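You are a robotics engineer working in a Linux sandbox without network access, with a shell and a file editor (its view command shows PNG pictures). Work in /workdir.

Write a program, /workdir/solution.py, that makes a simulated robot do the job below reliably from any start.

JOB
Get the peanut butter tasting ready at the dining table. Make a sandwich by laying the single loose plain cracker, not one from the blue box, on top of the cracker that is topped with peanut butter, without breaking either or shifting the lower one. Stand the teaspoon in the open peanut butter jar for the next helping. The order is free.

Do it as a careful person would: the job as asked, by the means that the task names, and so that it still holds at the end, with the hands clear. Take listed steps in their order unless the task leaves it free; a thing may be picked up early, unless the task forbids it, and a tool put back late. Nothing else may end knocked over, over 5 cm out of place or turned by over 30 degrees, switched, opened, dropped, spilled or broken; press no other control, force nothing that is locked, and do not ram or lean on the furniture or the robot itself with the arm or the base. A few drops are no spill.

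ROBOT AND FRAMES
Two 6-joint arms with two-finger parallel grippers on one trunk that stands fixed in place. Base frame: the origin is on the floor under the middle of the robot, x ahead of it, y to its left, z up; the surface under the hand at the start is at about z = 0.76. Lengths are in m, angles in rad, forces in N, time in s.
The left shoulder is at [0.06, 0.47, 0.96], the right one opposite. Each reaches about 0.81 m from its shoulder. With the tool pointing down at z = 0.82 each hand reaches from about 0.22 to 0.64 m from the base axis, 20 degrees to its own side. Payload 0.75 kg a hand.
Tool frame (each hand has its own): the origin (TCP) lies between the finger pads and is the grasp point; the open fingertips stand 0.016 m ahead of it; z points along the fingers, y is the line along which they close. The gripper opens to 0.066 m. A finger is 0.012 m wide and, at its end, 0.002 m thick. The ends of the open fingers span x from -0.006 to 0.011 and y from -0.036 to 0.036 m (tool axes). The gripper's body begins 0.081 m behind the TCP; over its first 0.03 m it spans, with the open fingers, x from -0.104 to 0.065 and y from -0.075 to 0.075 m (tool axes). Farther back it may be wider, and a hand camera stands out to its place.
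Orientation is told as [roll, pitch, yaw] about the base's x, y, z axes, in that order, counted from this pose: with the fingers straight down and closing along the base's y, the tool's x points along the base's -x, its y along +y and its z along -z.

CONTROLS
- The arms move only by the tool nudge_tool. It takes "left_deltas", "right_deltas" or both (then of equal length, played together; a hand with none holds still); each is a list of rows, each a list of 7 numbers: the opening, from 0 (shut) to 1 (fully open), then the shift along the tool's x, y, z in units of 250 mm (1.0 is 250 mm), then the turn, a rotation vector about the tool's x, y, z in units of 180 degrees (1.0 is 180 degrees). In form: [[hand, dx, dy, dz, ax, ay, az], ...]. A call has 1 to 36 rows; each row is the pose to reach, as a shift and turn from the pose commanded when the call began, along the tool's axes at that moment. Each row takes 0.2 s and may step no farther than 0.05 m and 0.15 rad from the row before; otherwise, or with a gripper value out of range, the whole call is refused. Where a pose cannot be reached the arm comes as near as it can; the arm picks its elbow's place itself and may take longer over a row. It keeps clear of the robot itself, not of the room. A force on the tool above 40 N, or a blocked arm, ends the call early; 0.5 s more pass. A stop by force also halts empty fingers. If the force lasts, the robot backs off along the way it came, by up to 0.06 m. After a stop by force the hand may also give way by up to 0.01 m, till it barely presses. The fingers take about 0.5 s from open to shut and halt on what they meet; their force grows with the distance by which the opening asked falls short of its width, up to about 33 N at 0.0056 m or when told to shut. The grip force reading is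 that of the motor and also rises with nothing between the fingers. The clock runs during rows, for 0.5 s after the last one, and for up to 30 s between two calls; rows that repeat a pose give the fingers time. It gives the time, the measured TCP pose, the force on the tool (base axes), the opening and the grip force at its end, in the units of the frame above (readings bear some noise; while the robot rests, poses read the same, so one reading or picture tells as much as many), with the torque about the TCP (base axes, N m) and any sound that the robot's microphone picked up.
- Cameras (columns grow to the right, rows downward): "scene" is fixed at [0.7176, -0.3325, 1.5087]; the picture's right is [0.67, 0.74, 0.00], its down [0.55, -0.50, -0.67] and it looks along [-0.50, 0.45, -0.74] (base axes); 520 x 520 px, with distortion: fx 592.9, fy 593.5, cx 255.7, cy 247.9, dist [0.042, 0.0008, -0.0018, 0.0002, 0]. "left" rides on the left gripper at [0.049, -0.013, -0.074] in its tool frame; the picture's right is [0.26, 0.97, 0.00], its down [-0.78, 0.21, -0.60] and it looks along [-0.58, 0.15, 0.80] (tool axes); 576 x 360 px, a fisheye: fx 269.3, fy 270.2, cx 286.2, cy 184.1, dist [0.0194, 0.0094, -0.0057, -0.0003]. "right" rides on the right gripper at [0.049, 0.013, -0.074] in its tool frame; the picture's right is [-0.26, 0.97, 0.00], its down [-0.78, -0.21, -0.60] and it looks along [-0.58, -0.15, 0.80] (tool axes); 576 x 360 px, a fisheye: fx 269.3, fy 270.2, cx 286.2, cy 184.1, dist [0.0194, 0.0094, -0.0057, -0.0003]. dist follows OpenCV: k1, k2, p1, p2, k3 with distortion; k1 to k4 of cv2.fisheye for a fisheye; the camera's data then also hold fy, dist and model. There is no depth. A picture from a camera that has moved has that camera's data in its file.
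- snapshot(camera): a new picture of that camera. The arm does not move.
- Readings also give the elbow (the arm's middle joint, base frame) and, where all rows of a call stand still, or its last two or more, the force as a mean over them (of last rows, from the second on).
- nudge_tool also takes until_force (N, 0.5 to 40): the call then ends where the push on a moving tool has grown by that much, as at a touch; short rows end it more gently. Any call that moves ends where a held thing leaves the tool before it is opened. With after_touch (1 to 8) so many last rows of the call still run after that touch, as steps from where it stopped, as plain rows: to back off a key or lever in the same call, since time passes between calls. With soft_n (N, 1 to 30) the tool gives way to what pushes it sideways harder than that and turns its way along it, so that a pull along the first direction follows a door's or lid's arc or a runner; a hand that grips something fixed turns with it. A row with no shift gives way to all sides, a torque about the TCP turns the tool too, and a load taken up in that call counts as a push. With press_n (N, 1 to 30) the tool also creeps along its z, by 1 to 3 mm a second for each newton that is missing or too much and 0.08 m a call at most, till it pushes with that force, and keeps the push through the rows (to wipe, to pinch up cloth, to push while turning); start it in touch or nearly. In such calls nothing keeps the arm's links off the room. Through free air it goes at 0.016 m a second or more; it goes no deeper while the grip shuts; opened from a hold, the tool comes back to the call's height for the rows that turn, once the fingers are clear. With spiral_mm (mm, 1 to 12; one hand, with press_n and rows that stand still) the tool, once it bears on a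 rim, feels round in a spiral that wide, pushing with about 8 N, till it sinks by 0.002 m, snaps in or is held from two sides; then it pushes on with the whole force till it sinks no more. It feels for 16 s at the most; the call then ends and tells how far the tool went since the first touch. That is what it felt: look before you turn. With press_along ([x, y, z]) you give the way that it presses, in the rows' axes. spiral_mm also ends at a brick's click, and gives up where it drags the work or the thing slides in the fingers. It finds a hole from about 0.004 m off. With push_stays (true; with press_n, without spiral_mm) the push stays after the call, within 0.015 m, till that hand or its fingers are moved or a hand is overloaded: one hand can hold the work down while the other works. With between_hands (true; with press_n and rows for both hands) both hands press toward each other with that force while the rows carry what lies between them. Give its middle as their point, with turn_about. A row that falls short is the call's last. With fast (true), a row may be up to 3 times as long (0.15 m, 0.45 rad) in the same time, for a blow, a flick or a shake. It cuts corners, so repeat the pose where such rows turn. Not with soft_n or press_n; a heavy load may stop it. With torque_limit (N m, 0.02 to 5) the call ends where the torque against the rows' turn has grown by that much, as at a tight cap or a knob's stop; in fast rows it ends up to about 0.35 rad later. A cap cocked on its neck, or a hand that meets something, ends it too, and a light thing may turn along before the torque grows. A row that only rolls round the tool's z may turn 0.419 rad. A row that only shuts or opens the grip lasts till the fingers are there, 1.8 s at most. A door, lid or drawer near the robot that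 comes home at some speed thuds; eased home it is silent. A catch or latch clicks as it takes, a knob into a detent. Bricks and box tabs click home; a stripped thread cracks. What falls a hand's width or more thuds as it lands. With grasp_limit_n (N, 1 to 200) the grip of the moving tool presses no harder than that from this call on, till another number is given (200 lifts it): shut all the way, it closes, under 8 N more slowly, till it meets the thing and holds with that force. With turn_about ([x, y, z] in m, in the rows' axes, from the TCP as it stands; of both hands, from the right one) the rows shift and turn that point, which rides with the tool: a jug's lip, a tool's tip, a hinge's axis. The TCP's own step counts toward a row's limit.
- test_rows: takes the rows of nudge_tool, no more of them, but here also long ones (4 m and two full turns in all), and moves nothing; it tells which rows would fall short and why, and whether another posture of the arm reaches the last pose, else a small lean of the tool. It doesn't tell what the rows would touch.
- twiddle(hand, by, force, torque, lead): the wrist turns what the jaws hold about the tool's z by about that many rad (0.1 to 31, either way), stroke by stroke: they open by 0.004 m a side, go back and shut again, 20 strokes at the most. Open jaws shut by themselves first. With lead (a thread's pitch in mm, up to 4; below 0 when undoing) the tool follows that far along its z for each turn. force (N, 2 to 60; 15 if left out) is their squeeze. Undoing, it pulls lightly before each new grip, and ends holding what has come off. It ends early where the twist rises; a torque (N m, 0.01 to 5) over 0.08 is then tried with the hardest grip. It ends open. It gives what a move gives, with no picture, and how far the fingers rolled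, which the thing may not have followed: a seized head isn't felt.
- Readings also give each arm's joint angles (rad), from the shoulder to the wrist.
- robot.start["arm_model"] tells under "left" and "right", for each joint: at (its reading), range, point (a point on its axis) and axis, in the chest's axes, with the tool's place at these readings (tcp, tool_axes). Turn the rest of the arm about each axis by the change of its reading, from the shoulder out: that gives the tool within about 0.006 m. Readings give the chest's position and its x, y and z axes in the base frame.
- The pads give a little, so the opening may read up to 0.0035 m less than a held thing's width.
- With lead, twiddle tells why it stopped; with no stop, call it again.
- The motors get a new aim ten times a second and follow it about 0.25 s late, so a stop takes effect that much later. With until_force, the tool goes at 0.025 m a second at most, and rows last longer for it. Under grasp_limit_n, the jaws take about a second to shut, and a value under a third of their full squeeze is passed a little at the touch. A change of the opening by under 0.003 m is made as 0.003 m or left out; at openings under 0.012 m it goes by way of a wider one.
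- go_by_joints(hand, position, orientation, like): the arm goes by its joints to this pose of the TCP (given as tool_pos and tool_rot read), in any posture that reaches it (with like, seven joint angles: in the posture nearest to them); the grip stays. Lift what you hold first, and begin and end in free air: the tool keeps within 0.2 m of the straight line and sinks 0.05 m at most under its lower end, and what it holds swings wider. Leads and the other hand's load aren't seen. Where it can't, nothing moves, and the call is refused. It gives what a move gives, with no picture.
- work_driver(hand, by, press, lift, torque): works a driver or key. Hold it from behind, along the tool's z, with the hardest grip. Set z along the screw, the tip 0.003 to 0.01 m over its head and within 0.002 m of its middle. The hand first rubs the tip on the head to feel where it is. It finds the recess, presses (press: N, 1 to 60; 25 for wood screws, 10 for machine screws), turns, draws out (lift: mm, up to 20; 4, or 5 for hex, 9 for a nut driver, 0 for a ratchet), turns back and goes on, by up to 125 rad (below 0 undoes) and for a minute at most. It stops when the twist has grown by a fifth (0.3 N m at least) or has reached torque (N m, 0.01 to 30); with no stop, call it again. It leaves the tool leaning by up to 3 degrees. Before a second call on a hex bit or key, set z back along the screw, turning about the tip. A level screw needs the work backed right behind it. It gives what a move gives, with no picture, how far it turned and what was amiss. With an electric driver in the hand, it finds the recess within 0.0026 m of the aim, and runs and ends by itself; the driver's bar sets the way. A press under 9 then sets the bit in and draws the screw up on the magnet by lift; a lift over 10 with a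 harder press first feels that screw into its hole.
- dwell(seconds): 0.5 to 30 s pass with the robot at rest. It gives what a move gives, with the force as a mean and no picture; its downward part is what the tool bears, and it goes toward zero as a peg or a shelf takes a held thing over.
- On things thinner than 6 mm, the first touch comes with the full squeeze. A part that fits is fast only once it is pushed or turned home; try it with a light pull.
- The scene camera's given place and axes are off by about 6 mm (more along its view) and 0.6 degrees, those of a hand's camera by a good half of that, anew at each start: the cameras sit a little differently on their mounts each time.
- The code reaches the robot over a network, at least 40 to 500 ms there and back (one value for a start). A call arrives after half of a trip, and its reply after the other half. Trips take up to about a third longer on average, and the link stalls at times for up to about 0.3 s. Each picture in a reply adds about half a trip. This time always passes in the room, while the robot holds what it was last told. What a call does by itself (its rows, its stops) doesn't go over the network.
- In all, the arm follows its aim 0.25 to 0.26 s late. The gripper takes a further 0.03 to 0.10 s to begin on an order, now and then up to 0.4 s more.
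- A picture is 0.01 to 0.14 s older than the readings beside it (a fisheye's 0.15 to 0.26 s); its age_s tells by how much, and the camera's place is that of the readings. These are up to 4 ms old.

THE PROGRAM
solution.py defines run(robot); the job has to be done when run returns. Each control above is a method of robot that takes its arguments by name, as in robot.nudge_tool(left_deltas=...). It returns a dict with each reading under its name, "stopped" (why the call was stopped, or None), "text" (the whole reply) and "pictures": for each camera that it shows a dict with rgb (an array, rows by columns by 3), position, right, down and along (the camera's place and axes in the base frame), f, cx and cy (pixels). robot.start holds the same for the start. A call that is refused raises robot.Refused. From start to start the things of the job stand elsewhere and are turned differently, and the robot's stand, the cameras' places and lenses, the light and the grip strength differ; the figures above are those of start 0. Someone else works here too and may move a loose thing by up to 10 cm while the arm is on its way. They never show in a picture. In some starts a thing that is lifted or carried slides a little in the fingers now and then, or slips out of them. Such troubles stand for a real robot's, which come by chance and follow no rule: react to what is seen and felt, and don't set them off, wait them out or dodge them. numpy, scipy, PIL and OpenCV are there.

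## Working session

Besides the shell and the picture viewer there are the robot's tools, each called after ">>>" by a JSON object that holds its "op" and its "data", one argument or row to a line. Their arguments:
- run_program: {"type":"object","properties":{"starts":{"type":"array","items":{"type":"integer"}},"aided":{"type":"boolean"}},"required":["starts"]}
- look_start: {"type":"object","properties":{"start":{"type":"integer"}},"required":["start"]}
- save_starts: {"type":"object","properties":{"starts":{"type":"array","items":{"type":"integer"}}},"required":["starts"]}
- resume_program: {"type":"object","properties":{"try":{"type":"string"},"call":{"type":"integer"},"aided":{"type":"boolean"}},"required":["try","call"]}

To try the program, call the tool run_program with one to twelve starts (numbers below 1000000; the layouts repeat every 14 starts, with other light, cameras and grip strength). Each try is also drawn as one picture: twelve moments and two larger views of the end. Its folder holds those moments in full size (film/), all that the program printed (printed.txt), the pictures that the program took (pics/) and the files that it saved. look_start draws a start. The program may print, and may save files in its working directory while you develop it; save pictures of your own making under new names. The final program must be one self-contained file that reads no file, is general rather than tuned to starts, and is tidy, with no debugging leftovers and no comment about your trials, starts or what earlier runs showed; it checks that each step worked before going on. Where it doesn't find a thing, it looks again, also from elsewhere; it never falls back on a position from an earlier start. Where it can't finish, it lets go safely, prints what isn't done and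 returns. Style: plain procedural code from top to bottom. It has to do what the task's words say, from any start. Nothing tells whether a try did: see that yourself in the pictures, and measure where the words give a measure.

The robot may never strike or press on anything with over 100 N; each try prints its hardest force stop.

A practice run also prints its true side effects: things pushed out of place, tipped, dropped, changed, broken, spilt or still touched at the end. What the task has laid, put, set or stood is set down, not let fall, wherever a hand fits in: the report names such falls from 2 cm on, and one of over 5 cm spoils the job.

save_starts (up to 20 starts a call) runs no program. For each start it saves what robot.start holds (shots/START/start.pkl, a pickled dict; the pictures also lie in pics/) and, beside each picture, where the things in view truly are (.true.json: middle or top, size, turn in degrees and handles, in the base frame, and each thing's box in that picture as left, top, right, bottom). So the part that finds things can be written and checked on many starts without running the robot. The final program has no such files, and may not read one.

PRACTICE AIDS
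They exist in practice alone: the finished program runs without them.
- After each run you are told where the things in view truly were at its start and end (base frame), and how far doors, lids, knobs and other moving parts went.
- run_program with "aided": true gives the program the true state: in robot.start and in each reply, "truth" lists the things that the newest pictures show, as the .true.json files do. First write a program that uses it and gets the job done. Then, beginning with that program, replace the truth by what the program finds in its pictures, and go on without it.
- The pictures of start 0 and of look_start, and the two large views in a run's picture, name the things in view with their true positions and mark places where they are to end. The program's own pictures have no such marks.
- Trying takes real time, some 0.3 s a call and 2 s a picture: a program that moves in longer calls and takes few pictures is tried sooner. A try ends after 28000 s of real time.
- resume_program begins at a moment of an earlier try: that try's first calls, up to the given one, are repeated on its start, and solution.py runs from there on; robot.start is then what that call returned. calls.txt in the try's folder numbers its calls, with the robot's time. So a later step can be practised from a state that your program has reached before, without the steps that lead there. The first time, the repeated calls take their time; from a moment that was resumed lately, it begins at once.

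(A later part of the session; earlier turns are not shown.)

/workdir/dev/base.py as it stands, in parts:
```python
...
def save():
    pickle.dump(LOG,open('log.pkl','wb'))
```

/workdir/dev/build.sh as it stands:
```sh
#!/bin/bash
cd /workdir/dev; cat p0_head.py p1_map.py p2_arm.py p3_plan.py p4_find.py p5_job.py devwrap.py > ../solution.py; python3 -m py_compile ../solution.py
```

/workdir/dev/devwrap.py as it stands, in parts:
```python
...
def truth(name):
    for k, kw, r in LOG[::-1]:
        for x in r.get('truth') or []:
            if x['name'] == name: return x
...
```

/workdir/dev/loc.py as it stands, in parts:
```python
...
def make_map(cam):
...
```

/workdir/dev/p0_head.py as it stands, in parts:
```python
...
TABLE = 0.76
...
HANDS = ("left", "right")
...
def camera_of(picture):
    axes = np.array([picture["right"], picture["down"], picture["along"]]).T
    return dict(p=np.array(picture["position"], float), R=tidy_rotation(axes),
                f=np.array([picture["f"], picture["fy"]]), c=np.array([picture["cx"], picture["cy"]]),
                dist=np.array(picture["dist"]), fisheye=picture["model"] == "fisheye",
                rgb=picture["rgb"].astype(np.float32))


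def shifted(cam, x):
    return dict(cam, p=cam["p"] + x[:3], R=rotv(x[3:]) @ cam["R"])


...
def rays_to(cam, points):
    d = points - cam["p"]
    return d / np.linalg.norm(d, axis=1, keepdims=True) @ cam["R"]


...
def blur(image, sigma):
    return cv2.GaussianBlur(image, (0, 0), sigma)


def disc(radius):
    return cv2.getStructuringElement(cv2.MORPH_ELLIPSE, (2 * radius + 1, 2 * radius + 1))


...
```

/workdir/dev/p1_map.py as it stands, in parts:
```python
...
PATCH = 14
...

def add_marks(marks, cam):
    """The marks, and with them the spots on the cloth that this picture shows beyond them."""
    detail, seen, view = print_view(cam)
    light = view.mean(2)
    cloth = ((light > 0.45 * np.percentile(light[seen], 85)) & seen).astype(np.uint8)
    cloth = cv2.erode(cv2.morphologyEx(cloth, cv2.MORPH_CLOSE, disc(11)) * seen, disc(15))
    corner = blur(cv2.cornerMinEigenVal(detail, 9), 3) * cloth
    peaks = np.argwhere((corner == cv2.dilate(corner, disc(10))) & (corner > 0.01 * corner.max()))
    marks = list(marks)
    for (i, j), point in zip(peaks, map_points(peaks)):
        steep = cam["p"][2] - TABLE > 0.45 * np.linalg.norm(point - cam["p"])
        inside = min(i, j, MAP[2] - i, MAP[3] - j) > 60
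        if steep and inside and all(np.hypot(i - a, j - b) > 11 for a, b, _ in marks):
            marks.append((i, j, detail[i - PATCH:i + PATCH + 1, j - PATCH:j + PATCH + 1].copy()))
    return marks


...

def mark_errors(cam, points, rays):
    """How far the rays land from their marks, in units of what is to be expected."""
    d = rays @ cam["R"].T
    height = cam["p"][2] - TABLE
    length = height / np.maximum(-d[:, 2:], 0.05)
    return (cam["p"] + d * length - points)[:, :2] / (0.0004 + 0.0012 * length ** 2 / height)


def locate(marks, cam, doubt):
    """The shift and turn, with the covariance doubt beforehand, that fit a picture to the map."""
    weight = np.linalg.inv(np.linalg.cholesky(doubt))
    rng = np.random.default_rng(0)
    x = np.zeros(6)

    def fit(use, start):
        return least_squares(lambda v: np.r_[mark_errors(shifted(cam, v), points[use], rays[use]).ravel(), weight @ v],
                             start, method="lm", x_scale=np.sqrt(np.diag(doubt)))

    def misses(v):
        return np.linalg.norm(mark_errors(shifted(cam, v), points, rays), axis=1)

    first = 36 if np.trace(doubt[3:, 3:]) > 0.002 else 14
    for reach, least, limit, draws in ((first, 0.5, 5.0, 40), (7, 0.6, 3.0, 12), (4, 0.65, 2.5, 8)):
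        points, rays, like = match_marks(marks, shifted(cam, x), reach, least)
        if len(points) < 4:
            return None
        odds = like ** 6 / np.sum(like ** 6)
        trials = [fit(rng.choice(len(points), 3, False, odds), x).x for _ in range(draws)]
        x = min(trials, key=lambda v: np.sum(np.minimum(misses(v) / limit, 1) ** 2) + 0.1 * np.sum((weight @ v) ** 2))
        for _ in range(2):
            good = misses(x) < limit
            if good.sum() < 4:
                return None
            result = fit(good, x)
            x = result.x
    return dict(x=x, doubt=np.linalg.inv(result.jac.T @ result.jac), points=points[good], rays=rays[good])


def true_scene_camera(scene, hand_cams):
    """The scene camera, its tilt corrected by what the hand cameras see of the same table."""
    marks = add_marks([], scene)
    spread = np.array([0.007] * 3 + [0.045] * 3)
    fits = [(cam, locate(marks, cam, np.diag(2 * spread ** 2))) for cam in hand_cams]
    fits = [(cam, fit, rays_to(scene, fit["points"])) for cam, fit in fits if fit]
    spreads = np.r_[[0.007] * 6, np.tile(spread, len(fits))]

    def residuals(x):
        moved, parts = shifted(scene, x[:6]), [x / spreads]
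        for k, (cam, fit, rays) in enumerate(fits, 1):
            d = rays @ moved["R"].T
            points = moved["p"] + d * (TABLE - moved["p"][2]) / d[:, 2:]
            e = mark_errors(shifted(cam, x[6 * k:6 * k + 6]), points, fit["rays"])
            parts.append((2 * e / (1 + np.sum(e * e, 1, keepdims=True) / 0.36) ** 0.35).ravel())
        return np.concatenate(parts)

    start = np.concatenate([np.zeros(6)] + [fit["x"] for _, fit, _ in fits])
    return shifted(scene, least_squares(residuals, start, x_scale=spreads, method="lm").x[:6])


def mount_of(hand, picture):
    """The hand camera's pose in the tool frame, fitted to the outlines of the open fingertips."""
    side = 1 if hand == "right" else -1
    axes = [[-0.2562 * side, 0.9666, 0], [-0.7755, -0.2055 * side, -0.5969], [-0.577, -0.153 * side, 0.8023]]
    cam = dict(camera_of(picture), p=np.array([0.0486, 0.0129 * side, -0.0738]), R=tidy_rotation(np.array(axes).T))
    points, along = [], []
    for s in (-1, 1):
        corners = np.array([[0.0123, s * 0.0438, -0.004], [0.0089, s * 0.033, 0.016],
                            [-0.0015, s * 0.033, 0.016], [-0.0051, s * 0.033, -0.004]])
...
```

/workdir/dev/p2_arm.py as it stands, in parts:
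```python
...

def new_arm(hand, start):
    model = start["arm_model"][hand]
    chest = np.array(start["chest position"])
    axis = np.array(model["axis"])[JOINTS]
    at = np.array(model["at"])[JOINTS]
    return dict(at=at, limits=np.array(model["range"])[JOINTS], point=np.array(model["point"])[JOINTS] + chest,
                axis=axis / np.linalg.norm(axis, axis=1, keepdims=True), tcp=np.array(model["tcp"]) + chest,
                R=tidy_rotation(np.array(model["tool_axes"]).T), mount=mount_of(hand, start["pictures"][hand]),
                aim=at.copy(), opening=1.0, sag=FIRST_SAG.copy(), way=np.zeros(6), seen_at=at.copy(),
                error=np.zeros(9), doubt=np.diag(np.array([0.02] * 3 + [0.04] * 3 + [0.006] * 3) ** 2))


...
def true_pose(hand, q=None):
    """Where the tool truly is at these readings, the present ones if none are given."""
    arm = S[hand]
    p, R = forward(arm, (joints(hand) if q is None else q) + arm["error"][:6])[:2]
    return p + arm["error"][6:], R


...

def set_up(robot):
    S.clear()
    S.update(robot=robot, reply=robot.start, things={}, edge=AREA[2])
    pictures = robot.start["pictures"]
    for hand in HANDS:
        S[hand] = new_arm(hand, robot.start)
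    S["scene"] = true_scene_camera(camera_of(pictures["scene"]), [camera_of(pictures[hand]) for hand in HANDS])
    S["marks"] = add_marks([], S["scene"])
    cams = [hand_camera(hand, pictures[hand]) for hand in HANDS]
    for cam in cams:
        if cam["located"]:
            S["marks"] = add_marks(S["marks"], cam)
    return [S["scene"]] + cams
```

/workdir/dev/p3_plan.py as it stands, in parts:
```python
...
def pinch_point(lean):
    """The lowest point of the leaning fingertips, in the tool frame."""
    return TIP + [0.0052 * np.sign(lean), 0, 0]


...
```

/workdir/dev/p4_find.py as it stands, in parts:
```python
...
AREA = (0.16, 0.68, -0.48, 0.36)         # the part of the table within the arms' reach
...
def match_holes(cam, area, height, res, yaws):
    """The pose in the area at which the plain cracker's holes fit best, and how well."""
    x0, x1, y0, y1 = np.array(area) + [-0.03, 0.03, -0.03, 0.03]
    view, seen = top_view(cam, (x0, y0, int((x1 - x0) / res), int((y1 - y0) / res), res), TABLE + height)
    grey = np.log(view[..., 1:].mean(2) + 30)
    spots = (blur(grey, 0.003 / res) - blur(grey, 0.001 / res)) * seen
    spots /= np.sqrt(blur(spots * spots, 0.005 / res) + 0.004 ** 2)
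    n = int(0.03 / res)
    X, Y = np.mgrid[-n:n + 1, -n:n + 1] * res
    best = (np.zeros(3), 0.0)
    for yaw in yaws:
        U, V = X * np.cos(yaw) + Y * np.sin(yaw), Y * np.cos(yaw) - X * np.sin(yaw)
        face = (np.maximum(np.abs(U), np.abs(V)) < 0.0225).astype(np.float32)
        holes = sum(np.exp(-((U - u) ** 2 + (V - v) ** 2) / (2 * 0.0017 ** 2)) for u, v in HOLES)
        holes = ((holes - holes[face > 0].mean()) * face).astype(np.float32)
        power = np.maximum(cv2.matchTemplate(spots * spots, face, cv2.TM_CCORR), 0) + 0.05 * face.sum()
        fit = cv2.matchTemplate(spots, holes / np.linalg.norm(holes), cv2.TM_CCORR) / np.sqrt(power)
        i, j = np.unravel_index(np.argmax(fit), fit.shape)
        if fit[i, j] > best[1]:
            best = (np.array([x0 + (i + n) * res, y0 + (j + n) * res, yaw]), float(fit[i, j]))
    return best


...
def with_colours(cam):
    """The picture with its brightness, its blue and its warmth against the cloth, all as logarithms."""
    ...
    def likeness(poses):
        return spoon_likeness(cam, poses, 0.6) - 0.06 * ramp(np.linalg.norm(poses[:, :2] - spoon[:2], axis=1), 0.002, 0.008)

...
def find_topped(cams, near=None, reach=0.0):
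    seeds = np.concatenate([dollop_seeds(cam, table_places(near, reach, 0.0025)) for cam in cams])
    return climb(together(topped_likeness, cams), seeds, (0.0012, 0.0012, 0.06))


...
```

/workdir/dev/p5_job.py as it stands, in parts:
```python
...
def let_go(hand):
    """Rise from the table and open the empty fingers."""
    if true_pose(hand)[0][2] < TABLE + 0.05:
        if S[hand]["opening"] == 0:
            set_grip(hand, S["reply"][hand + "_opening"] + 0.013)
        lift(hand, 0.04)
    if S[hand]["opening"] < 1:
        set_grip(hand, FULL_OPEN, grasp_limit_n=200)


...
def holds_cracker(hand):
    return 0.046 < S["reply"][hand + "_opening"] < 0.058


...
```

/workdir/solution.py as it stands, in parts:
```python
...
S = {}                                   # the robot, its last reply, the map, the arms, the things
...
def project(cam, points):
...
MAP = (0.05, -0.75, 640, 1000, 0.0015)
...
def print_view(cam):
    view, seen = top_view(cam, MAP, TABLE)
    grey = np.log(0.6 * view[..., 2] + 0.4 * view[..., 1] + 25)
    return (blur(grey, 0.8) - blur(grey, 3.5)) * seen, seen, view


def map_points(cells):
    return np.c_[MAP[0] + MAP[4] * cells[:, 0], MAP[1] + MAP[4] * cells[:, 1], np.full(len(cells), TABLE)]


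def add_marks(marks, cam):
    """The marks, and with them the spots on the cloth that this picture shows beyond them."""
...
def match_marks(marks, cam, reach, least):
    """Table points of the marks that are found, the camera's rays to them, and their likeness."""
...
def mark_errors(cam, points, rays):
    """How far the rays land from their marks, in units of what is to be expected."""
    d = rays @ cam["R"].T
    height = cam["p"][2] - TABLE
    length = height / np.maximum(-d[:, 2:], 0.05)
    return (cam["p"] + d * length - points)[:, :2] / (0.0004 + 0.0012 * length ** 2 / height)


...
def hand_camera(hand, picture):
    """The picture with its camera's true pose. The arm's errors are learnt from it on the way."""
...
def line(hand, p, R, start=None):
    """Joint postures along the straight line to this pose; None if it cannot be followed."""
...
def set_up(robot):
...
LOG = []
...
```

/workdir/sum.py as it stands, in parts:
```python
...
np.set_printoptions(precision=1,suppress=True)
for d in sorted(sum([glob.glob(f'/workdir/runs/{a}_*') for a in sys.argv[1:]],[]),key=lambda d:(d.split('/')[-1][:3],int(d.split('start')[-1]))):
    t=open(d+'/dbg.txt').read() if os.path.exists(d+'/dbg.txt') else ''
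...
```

View /workdir/pics/a.png

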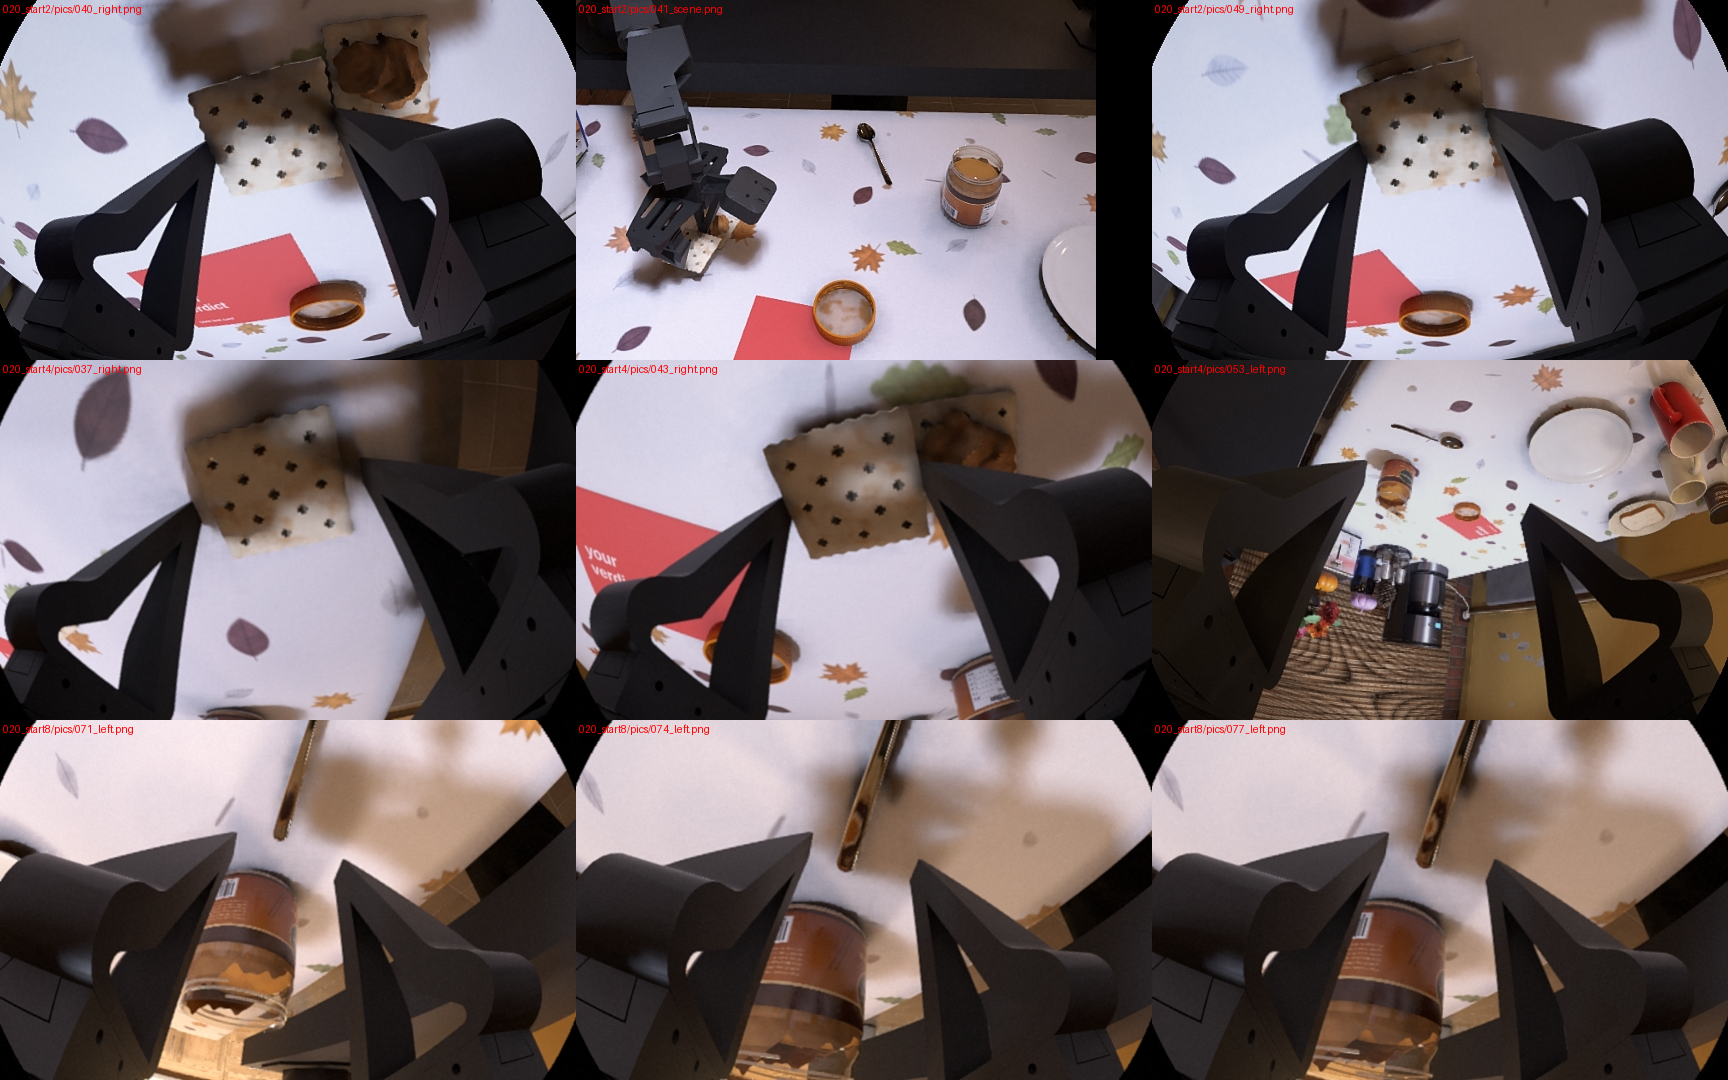

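```bash
cd /workdir/dev && cat > c4.py <<'E'
# marks used in logged hand pictures
exec(open('/workdir/solution.py').read())
import sys
from PIL import Image, ImageDraw
def dbg(*a): pass
ims=[]; _loc=locate
def locate(*a):
    global FIT; FIT=_loc(*a); return FIT
for run,want in eval(sys.argv[1]):
    L=pickle.load(open(f'/workdir/runs/{run}/log.pkl','rb')); LOG.clear()
    class Rb: start=L[0][2]
    set_up(Rb()); LOG.append(L[0]); n0=len(add_marks([],S['scene']))
    for i,(n,kw,r) in enumerate(L[1:max(want)+1],1):
        LOG.append(L[i])
        if n=='nudge_tool': S['reply']=r
        elif kw['camera']!='scene':
            cam=hand_camera(kw['camera'],r['pictures'][kw['camera']])
            if i in want:
                im=Image.fromarray(cam['rgb'].astype(np.uint8)); D=ImageDraw.Draw(im)
                P=map_points(np.array([m[:2] for m in S['marks']]))
                for k,(x,y) in enumerate(project(cam,P)): D.ellipse((x-2,y-2,x+2,y+2),outline=(0,0,255) if k<n0 else (0,200,200))
                if FIT:
                    print(run,i,len(S['marks']),n0,np.sqrt(np.diag(FIT['doubt']))*1000)
                    for (x,y),e in zip(project(cam,FIT['points']),mark_errors(cam,FIT['points'],FIT['rays'])): D.ellipse((x-4,y-4,x+4,y+4),outline=(255,0,0)); D.text((x+5,y),'%.1f'%np.linalg.norm(e),fill=(255,0,0))
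                ims.append(im)
W=Image.new('RGB',(576*2,360*((len(ims)+1)//2)))
for k,im in enumerate(ims): W.paste(im,(k%2*576,k//2*360))
W.save('/workdir/pics/a.png')
E
python3 c4.py "[('020_start2',[25,39]),('020_start8',[55,58])]"
```

```text
020_start2 25 158 67 [0.4 0.4 0.5 1.8 1.4 2.1]
020_start2 39 158 67 [0.7 0.7 0.6 1.5 2.  2.2]
020_start8 55 158 77 [1.1 1.1 3.  3.9 6.7 3.2]
```

View /workdir/pics/a.png

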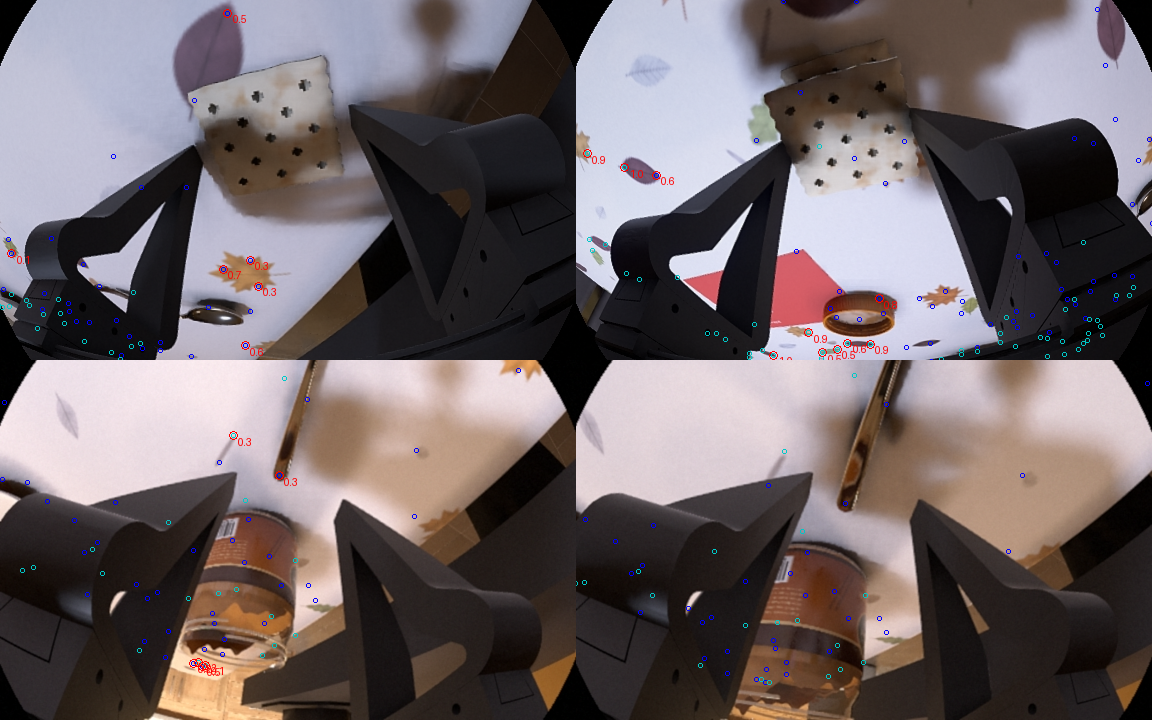

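```bash
cd /workdir/dev && cat > c5.py <<'E'
# localisation benchmark on logged aided runs
import sys,glob,pickle,multiprocessing as mp
src=''.join(open(f'/workdir/dev/{f}.py').read() for f in ('p0_head','p1_map','p2_arm','p3_plan','p4_find','p5_job','devwrap'))
for a,b in eval(sys.argv[1]) if len(sys.argv)>1 else []:
    assert a in src,a; src=src.replace(a,b)
exec(src); cv2.setNumThreads(1)
def dbg(*a): pass
def one(run):
    L=pickle.load(open(run+'/log.pkl','rb'))[:125]; LOG.clear(); LOG.append(L[0])
    class Rb: start=L[0][2]
    cams=set_up(Rb()); T=truth('topped cracker'); out=dict(touch=[],held=[],top=[],nloc=[]); first=[]
    top=find_topped([with_colours(cams[0])],T['centre'],0.015)[0] if T else None
    for i,(n,kw,r) in enumerate(L[1:],1):
        LOG.append(L[i])
        if n=='nudge_tool':
            S['reply']=r; h='left' if 'left_deltas' in kw else 'right'; rows=kw[h+'_deltas']
            if len(rows)==2 and 'grasp_limit_n' not in kw and rows[0]==rows[1] and rows[0][0]>0.5:
                S['reply']=L[i-1][2]; p,R=true_pose(h); z=min((p+R@pinch_point(s))[2] for s in (-1,1))-TABLE; S['reply']=r
                if z<0.02: out['touch'].append(z*1000)
        elif kw['camera']=='scene':
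            if not first: first=[r['pictures']['scene']]
        else:
            h=kw['camera']
            if 'remap' in globals() and len(first) in (1,2):
                first.append((h,r['pictures'][h]))
                if len(first)==3: remap(first[0],dict(first[1:])); top=find_topped([with_colours(S['scene'])],T['centre'],0.015)[0] if T else None
                continue
            cam=hand_camera(h,r['pictures'][h]); out['nloc'].append(cam['located']); p,R=true_pose(h); t=[x for x in r['truth'] if x['name']=='plain cracker']
            if holds_cracker(h) and t and t[0]['centre'][2]>0.78:
                out['held'].append((t[0]['centre'][2]-0.002-min((p+R@pinch_point(s))[2] for s in (-1,1)))*1000)
    return out
runs=sorted(sum([glob.glob(f'/workdir/runs/{a}_*') for a in (sys.argv[2:] or ['019','020'])],[]))
with mp.Pool(2) as P: res=P.map(one,runs,1)
for k in ('touch','held'):
    print(k,' '.join(str(np.array(o[k][:4])) for o in res)); a=np.concatenate([o[k][:4] for o in res]); print('   mean %.2f sd %.2f max %.1f'%(a.mean(),a.std(),np.abs(a).max()))
print('located',np.mean(np.concatenate([o['nloc'] for o in res])))
E
time python3 c5.py
python3 c5.py "[('        if not seen[i, j]:','        if not seen[i, j] or cam[\"p\"][2] - TABLE < 0.35 * np.linalg.norm(map_points(np.array([[i, j]])) - cam[\"p\"]):')]"
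python3 c5.py "[('        if not seen[i, j]:','        if not seen[i, j] or cam[\"p\"][2] - TABLE < 0.35 * np.linalg.norm(map_points(np.array([[i, j]])) - cam[\"p\"]):'),('(0.0004 + 0.0012','(0.0008 + 0.0012')]"
```

```text
multiprocessing.pool.RemoteTraceback: 
"""
Traceback (most recent call last):
  File "/workdir/dev/c5.py", line 18, in one
    S['reply']=L[i-1][2]; p,R=true_pose(h); z=min((p+R@pinch_point(s))[2] for s in (-1,1))-TABLE; S['reply']=r
                              ~~~~~~~~~^^^
  File "<string>", line 296, in true_pose
  File "<string>", line 327, in joints
KeyError: 'right_joint angles'
"""

The above exception was the direct cause of the following exception:

Traceback (most recent call last):
  File "/workdir/dev/c5.py", line 33, in <module>
    with mp.Pool(2) as P: res=P.map(one,runs,1)
                              ~~~~~^^^^^^^^^^^^
KeyError: 'right_joint angles'

real	1m1.808s
user	1m42.106s
sys	0m10.305s
multiprocessing.pool.RemoteTraceback: 
"""
Traceback (most recent call last):
  File "/workdir/dev/c5.py", line 18, in one
    S['reply']=L[i-1][2]; p,R=true_pose(h); z=min((p+R@pinch_point(s))[2] for s in (-1,1))-TABLE; S['reply']=r
                              ~~~~~~~~~^^^
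  File "<string>", line 296, in true_pose
  File "<string>", line 327, in joints
KeyError: 'right_joint angles'
"""

The above exception was the direct cause of the following exception:

Traceback (most recent call last):
  File "/workdir/dev/c5.py", line 33, in <module>
    with mp.Pool(2) as P: res=P.map(one,runs,1)
                              ~~~~~^^^^^^^^^^^^
KeyError: 'right_joint angles'
multiprocessing.pool.RemoteTraceback: 
"""
Traceback (most recent call last):
  File "/workdir/dev/c5.py", line 18, in one
    S['reply']=L[i-1][2]; p,R=true_pose(h); z=min((p+R@pinch_point(s))[2] for s in (-1,1))-TABLE; S['reply']=r
                              ~~~~~~~~~^^^
  File "<string>", line 296, in true_pose
  File "<string>", line 327, in joints
KeyError: 'right_joint angles'
"""

The above exception was the direct cause of the following exception:

Traceback (most recent call last):
  File "/workdir/dev/c5.py", line 33, in <module>
    with mp.Pool(2) as P: res=P.map(one,runs,1)
                              ~~~~~^^^^^^^^^^^^
KeyError: 'right_joint angles'
```

```bash
cd /workdir/dev && python3 - <<'E'
s=open('c5.py').read()
a=s.index("            if len(rows)==2 and"); b=s.index("        elif kw['camera']=='scene'")
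s=s[:a]+'''            nxt=[x for x in L[i+1:i+5] if x[0]=='nudge_tool']
            if len(nxt)>1 and 'grasp_limit_n' in nxt[1][1] and 'grasp_limit_n' not in nxt[0][1] and list(nxt[1][1].values())[0][0][0]==0:
                p,R=true_pose(h); out['touch'].append((min((p+R@pinch_point(s))[2] for s in (-1,1))-TABLE)*1000)
'''+s[b:]
open('c5.py','w').write(s)
E
cat > c6.py <<'E'
exec(open('/workdir/solution.py').read())
import sys
from PIL import Image, ImageDraw
def dbg(*a): pass
ims=[]; _loc=locate
def locate(*a):
    global FIT; FIT=_loc(*a); return FIT
for run in sys.argv[1:]:
    L=pickle.load(open(f'/workdir/runs/{run}/log.pkl','rb')); LOG.clear()
    class Rb: start=L[0][2]
    set_up(Rb()); LOG.append(L[0]); n0=len(add_marks([],S['scene']))
    im=Image.fromarray(print_view(S['scene'])[2].astype(np.uint8)); D=ImageDraw.Draw(im)
    for k,(i,j,_) in enumerate(S['marks']): D.ellipse((j-2,i-2,j+2,i+2),outline=(0,0,255) if k<n0 else (0,200,200))
    for i,(n,kw,r) in enumerate(L[1:8],1):
        if n=='nudge_tool': S['reply']=r
        elif kw['camera']!='scene':
            cam=hand_camera(kw['camera'],r['pictures'][kw['camera']])
            P,rays,_=match_marks(S['marks'],cam,7,0.7); d=rays@cam['R'].T; e=cam['p']+d*(TABLE-cam['p'][2])/d[:,2:]-P
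            for p,v in zip(P,e):
                a=(p[:2]-MAP[:2])/MAP[4]; D.line((a[1],a[0],a[1]+v[1]*1e4,a[0]+v[0]*1e4),fill=(255,0,0) if kw['camera']=='left' else (0,255,0),width=2)
    ims.append(im)
W=Image.new('RGB',(1000,640*len(ims)))
for k,im in enumerate(ims): W.paste(im,(0,k*640))
W.save('/workdir/pics/a.png')
E
python3 c6.py 020_start2; python3 c5.py
```

```text
touch [-0.1  0.3] [-0.9  2.3] [1.2] [ 0.6 -0.9] [ 0.6 -0.6] [ 0.3 -0.9] [1.3 1.8] [-0.   1.8] [1.1 0.1] [-0.4] [ 0.8 -0.1  1.1]
   mean 0.45 sd 0.92 max 2.3
held [0.6 0.3] [0.1 0. ] [-0.8 -0.6 -1.  -0.5] [-3.4 -3.8 -4.5 -5.3] [-0.1 -0.2] [0.1] [-1.7 -1.4] [-2.2 -2.6 -2.2] [-0.4  0.4] [0.2 0.2] [-3.3  2.5  2.1]
   mean -1.01 sd 1.85 max 5.3
located 0.9537366548042705
```

View /workdir/pics/a.png

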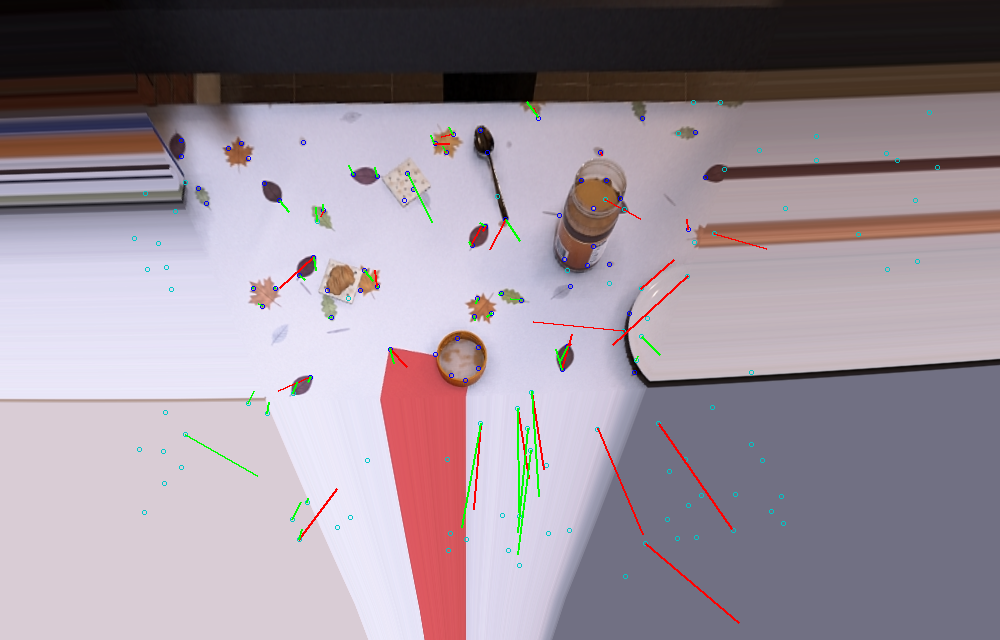

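```bash
cd /workdir/dev && cp p1_map.py p1_old.txt && python3 - <<'E'
s=open('p1_map.py').read()
a=s.index('def add_marks'); b=s.index('def mark_errors')
s=s[:a]+'''def steep(cam, points, least):
    return cam["p"][2] - TABLE > least * np.linalg.norm(points - cam["p"], axis=1)


def add_marks(marks, cam):
    """The marks, and with them the spots on the cloth that this picture shows beyond them."""
    detail, seen, view = print_view(cam)
    light = view.mean(2)
    cloth = ((light > 0.45 * np.percentile(light[seen], 85)) & seen).astype(np.uint8)
    cloth = cv2.erode(cv2.morphologyEx(cloth, cv2.MORPH_CLOSE, disc(11)) * seen, disc(12))
    corner = blur(cv2.cornerMinEigenVal(detail, 9), 3) * cloth
    peaks = np.argwhere((corner == cv2.dilate(corner, disc(8))) & (corner > 2.5 * np.median(corner[cloth > 0])))
    marks = list(marks)
    for i, j in peaks[steep(cam, map_points(peaks), 0.45)]:
        if min(i, j, MAP[2] - i, MAP[3] - j) > 60 and all(np.hypot(i - a, j - b) > 9 for a, b, _ in marks):
            marks.append((i, j, detail[i - PATCH:i + PATCH + 1, j - PATCH:j + PATCH + 1].copy()))
    return marks


def mark_points(marks):
    return map_points(np.array([mark[:2] for mark in marks]).reshape(-1, 2))


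def match_marks(marks, cam, reach, least):
    """The numbers of the marks that are found, the camera's rays to them, and their likeness."""
    detail, seen, _ = print_view(cam)
    found, span = [], PATCH + reach
    for k in np.flatnonzero(steep(cam, mark_points(marks), 0.33)):
        i, j, patch = marks[k]
        if not seen[i, j]:
            continue
        s = cv2.matchTemplate(detail[i - span:i + span + 1, j - span:j + span + 1], patch, cv2.TM_CCOEFF_NORMED)
        a, b = np.array(np.unravel_index(np.argmax(s[1:-1, 1:-1]), (2 * reach - 1,) * 2)) + 1
        if s[a, b] > least and s[a, b] == s.max():
            fine = [np.clip((hi - lo) / (4 * s[a, b] - 2 * hi - 2 * lo + 1e-9), -1, 1)
                    for lo, hi in ((s[a - 1, b], s[a + 1, b]), (s[a, b - 1], s[a, b + 1]))]
            found.append([k, i + a + fine[0] - reach, j + b + fine[1] - reach, s[a, b]])
    found = np.array(found).reshape(-1, 4)
    return found[:, 0].astype(int), rays_to(cam, map_points(found[:, 1:3])), found[:, 3]


def landing(cam, rays):
    """Where the rays meet the table, and the error that is to be expected there."""
    d = rays @ cam["R"].T
    height = cam["p"][2] - TABLE
    length = height / np.maximum(-d[:, 2:], 0.05)
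    return (cam["p"] + d * length)[:, :2], 0.0005 + 0.0012 * length ** 2 / height


'''+s[b:]
a=s.index('def mark_errors'); b=s.index('def locate')
s=s[:a]+'''def mark_errors(cam, points, rays):
    places, spread = landing(cam, rays)
    return (places - points[:, :2]) / spread


'''+s[b:]
s=s.replace('''        points, rays, like = match_marks(marks, shifted(cam, x), reach, least)
''','''        numbers, rays, like = match_marks(marks, shifted(cam, x), reach, least)
        points = mark_points(marks)[numbers]
''')
a=s.index('def true_scene_camera'); b=s.index('def mount_of')
s=s[:a]+'''def make_map(cams):
    """The cameras, shifted till they agree on the table, and the marks on which they then agree."""
    spreads = np.r_[[0.004] * 3, [0.01] * 3, np.tile([0.015] * 3 + [0.03] * 3, len(cams) - 1)]
    for reach in (12, 6, 4):
        marks = []
        for cam in cams:
            marks = add_marks(marks, cam)
        matches = [match_marks(marks, cam, reach, 0.65) for cam in cams]
        numbers = np.concatenate([match[0] for match in matches])

        def errors(x):
            landings = [landing(shifted(cam, v), match[1]) for cam, v, match in zip(cams, x.reshape(-1, 6), matches)]
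            places, spread = (np.concatenate(part) for part in zip(*landings))
            sums = [np.bincount(numbers, part / spread[:, 0] ** 2)[numbers] for part in (*places.T, 1)]
            return (places - np.c_[sums[0], sums[1]] / sums[2][:, None]) / spread

        def residuals(x):
            e = errors(x)
            return np.r_[x / spreads, (2 * e / (1 + np.sum(e * e, 1, keepdims=True) / (reach / 8) ** 2) ** 0.35).ravel()]

        x = np.zeros(len(spreads))
        if reach > 4:
            x = least_squares(residuals, x, x_scale=spreads, method="lm", ftol=1e-4).x
            cams = [shifted(cam, v) for cam, v in zip(cams, x.reshape(-1, 6))]
    votes = np.bincount(numbers, np.linalg.norm(errors(x), axis=1) < 1.0, len(marks))
    return cams, [mark for mark, count in zip(marks, votes) if count >= 2]


'''+s[b:]
open('p1_map.py','w').write(s)

s=open('p2_arm.py').read()
a=s.index('def set_up')
s=s[:a]+'''def set_up(robot):
    S.clear()
    S.update(robot=robot, reply=robot.start, things={}, edge=AREA[2])
    pictures = robot.start["pictures"]
    for hand in HANDS:
        S[hand] = new_arm(hand, robot.start)
    S["scene"] = camera_of(pictures["scene"])
    S["marks"] = add_marks([], S["scene"])
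    S["first"] = [hand_camera(hand, pictures[hand]) for hand in HANDS]
    return [S["scene"]] + S["first"]


def remap(scene, pictures):
    cams = [camera_of(scene)] + [hand_camera(hand, pictures[hand]) for hand in HANDS] + S["first"]
    cams, S["marks"] = make_map([cam for cam in cams if cam.get("located", True)])
    S["scene"] = cams[0]
    for hand in HANDS:
        S[hand]["doubt"] = S[hand]["doubt"] + FIRST_DOUBT / 9
    return [S["scene"]] + [hand_camera(hand, pictures[hand]) for hand in HANDS]


'''
s=s.replace('doubt=np.diag(np.array([0.02] * 3 + [0.04] * 3 + [0.006] * 3) ** 2))','doubt=FIRST_DOUBT)')
s=s.replace('''def new_arm(''','''FIRST_DOUBT = np.diag(np.array([0.02] * 3 + [0.04] * 3 + [0.006] * 3) ** 2)


def new_arm(''')
open('p2_arm.py','w').write(s)
s=open('c6.py').read()
s=s.replace('''    im=Image.fromarray(print_view''','''    pics={}
    for i,(n,kw,r) in enumerate(L[1:8],1):
        if n=='nudge_tool': S['reply']=r
        else: pics[kw['camera']]=r['pictures'][kw['camera']]
    t0=time.time(); remap(pics['scene'],pics); print(time.time()-t0,len(S['marks']))
    im=Image.fromarray(print_view''').replace("P,rays,_=match_marks(S['marks'],cam,7,0.7);","P,rays,_=match_marks(S['marks'],cam,7,0.7); P=mark_points(S['marks'])[P];").replace("if n=='nudge_tool': S['reply']=r\n        elif","if n=='nudge_tool': pass\n        elif")
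open('c6.py','w').write(s)
E
./build.sh; python3 c6.py 020_start2; python3 c5.py
```

```text
5.7019734382629395 107
touch [-1.2 -0.9] [-1.9 -0.4] [1.2] [0.9 1. ] [ 0.2 -1.2] [-1.  -1.6] [1.7 3.3] [-0.5 -0.1] [-2.8 -1.3] [-1.9] [1.  0.6 1.8]
   mean -0.15 sd 1.47 max 3.3
held [1.3 1.2] [1.3 1.2] [-0.8 -0.7 -1.1 -0.3] [-1.3 -1.1 -1.2 -1.9] [0.5 0.3] [0.4] [-1.9 -1.7] [ 0.2 -0.5 -0.1] [2.5 2.8] [2.2 2.4] [-3.6  1.6  1.6]
   mean 0.14 sd 1.57 max 3.6
located 0.9111969111969112
```

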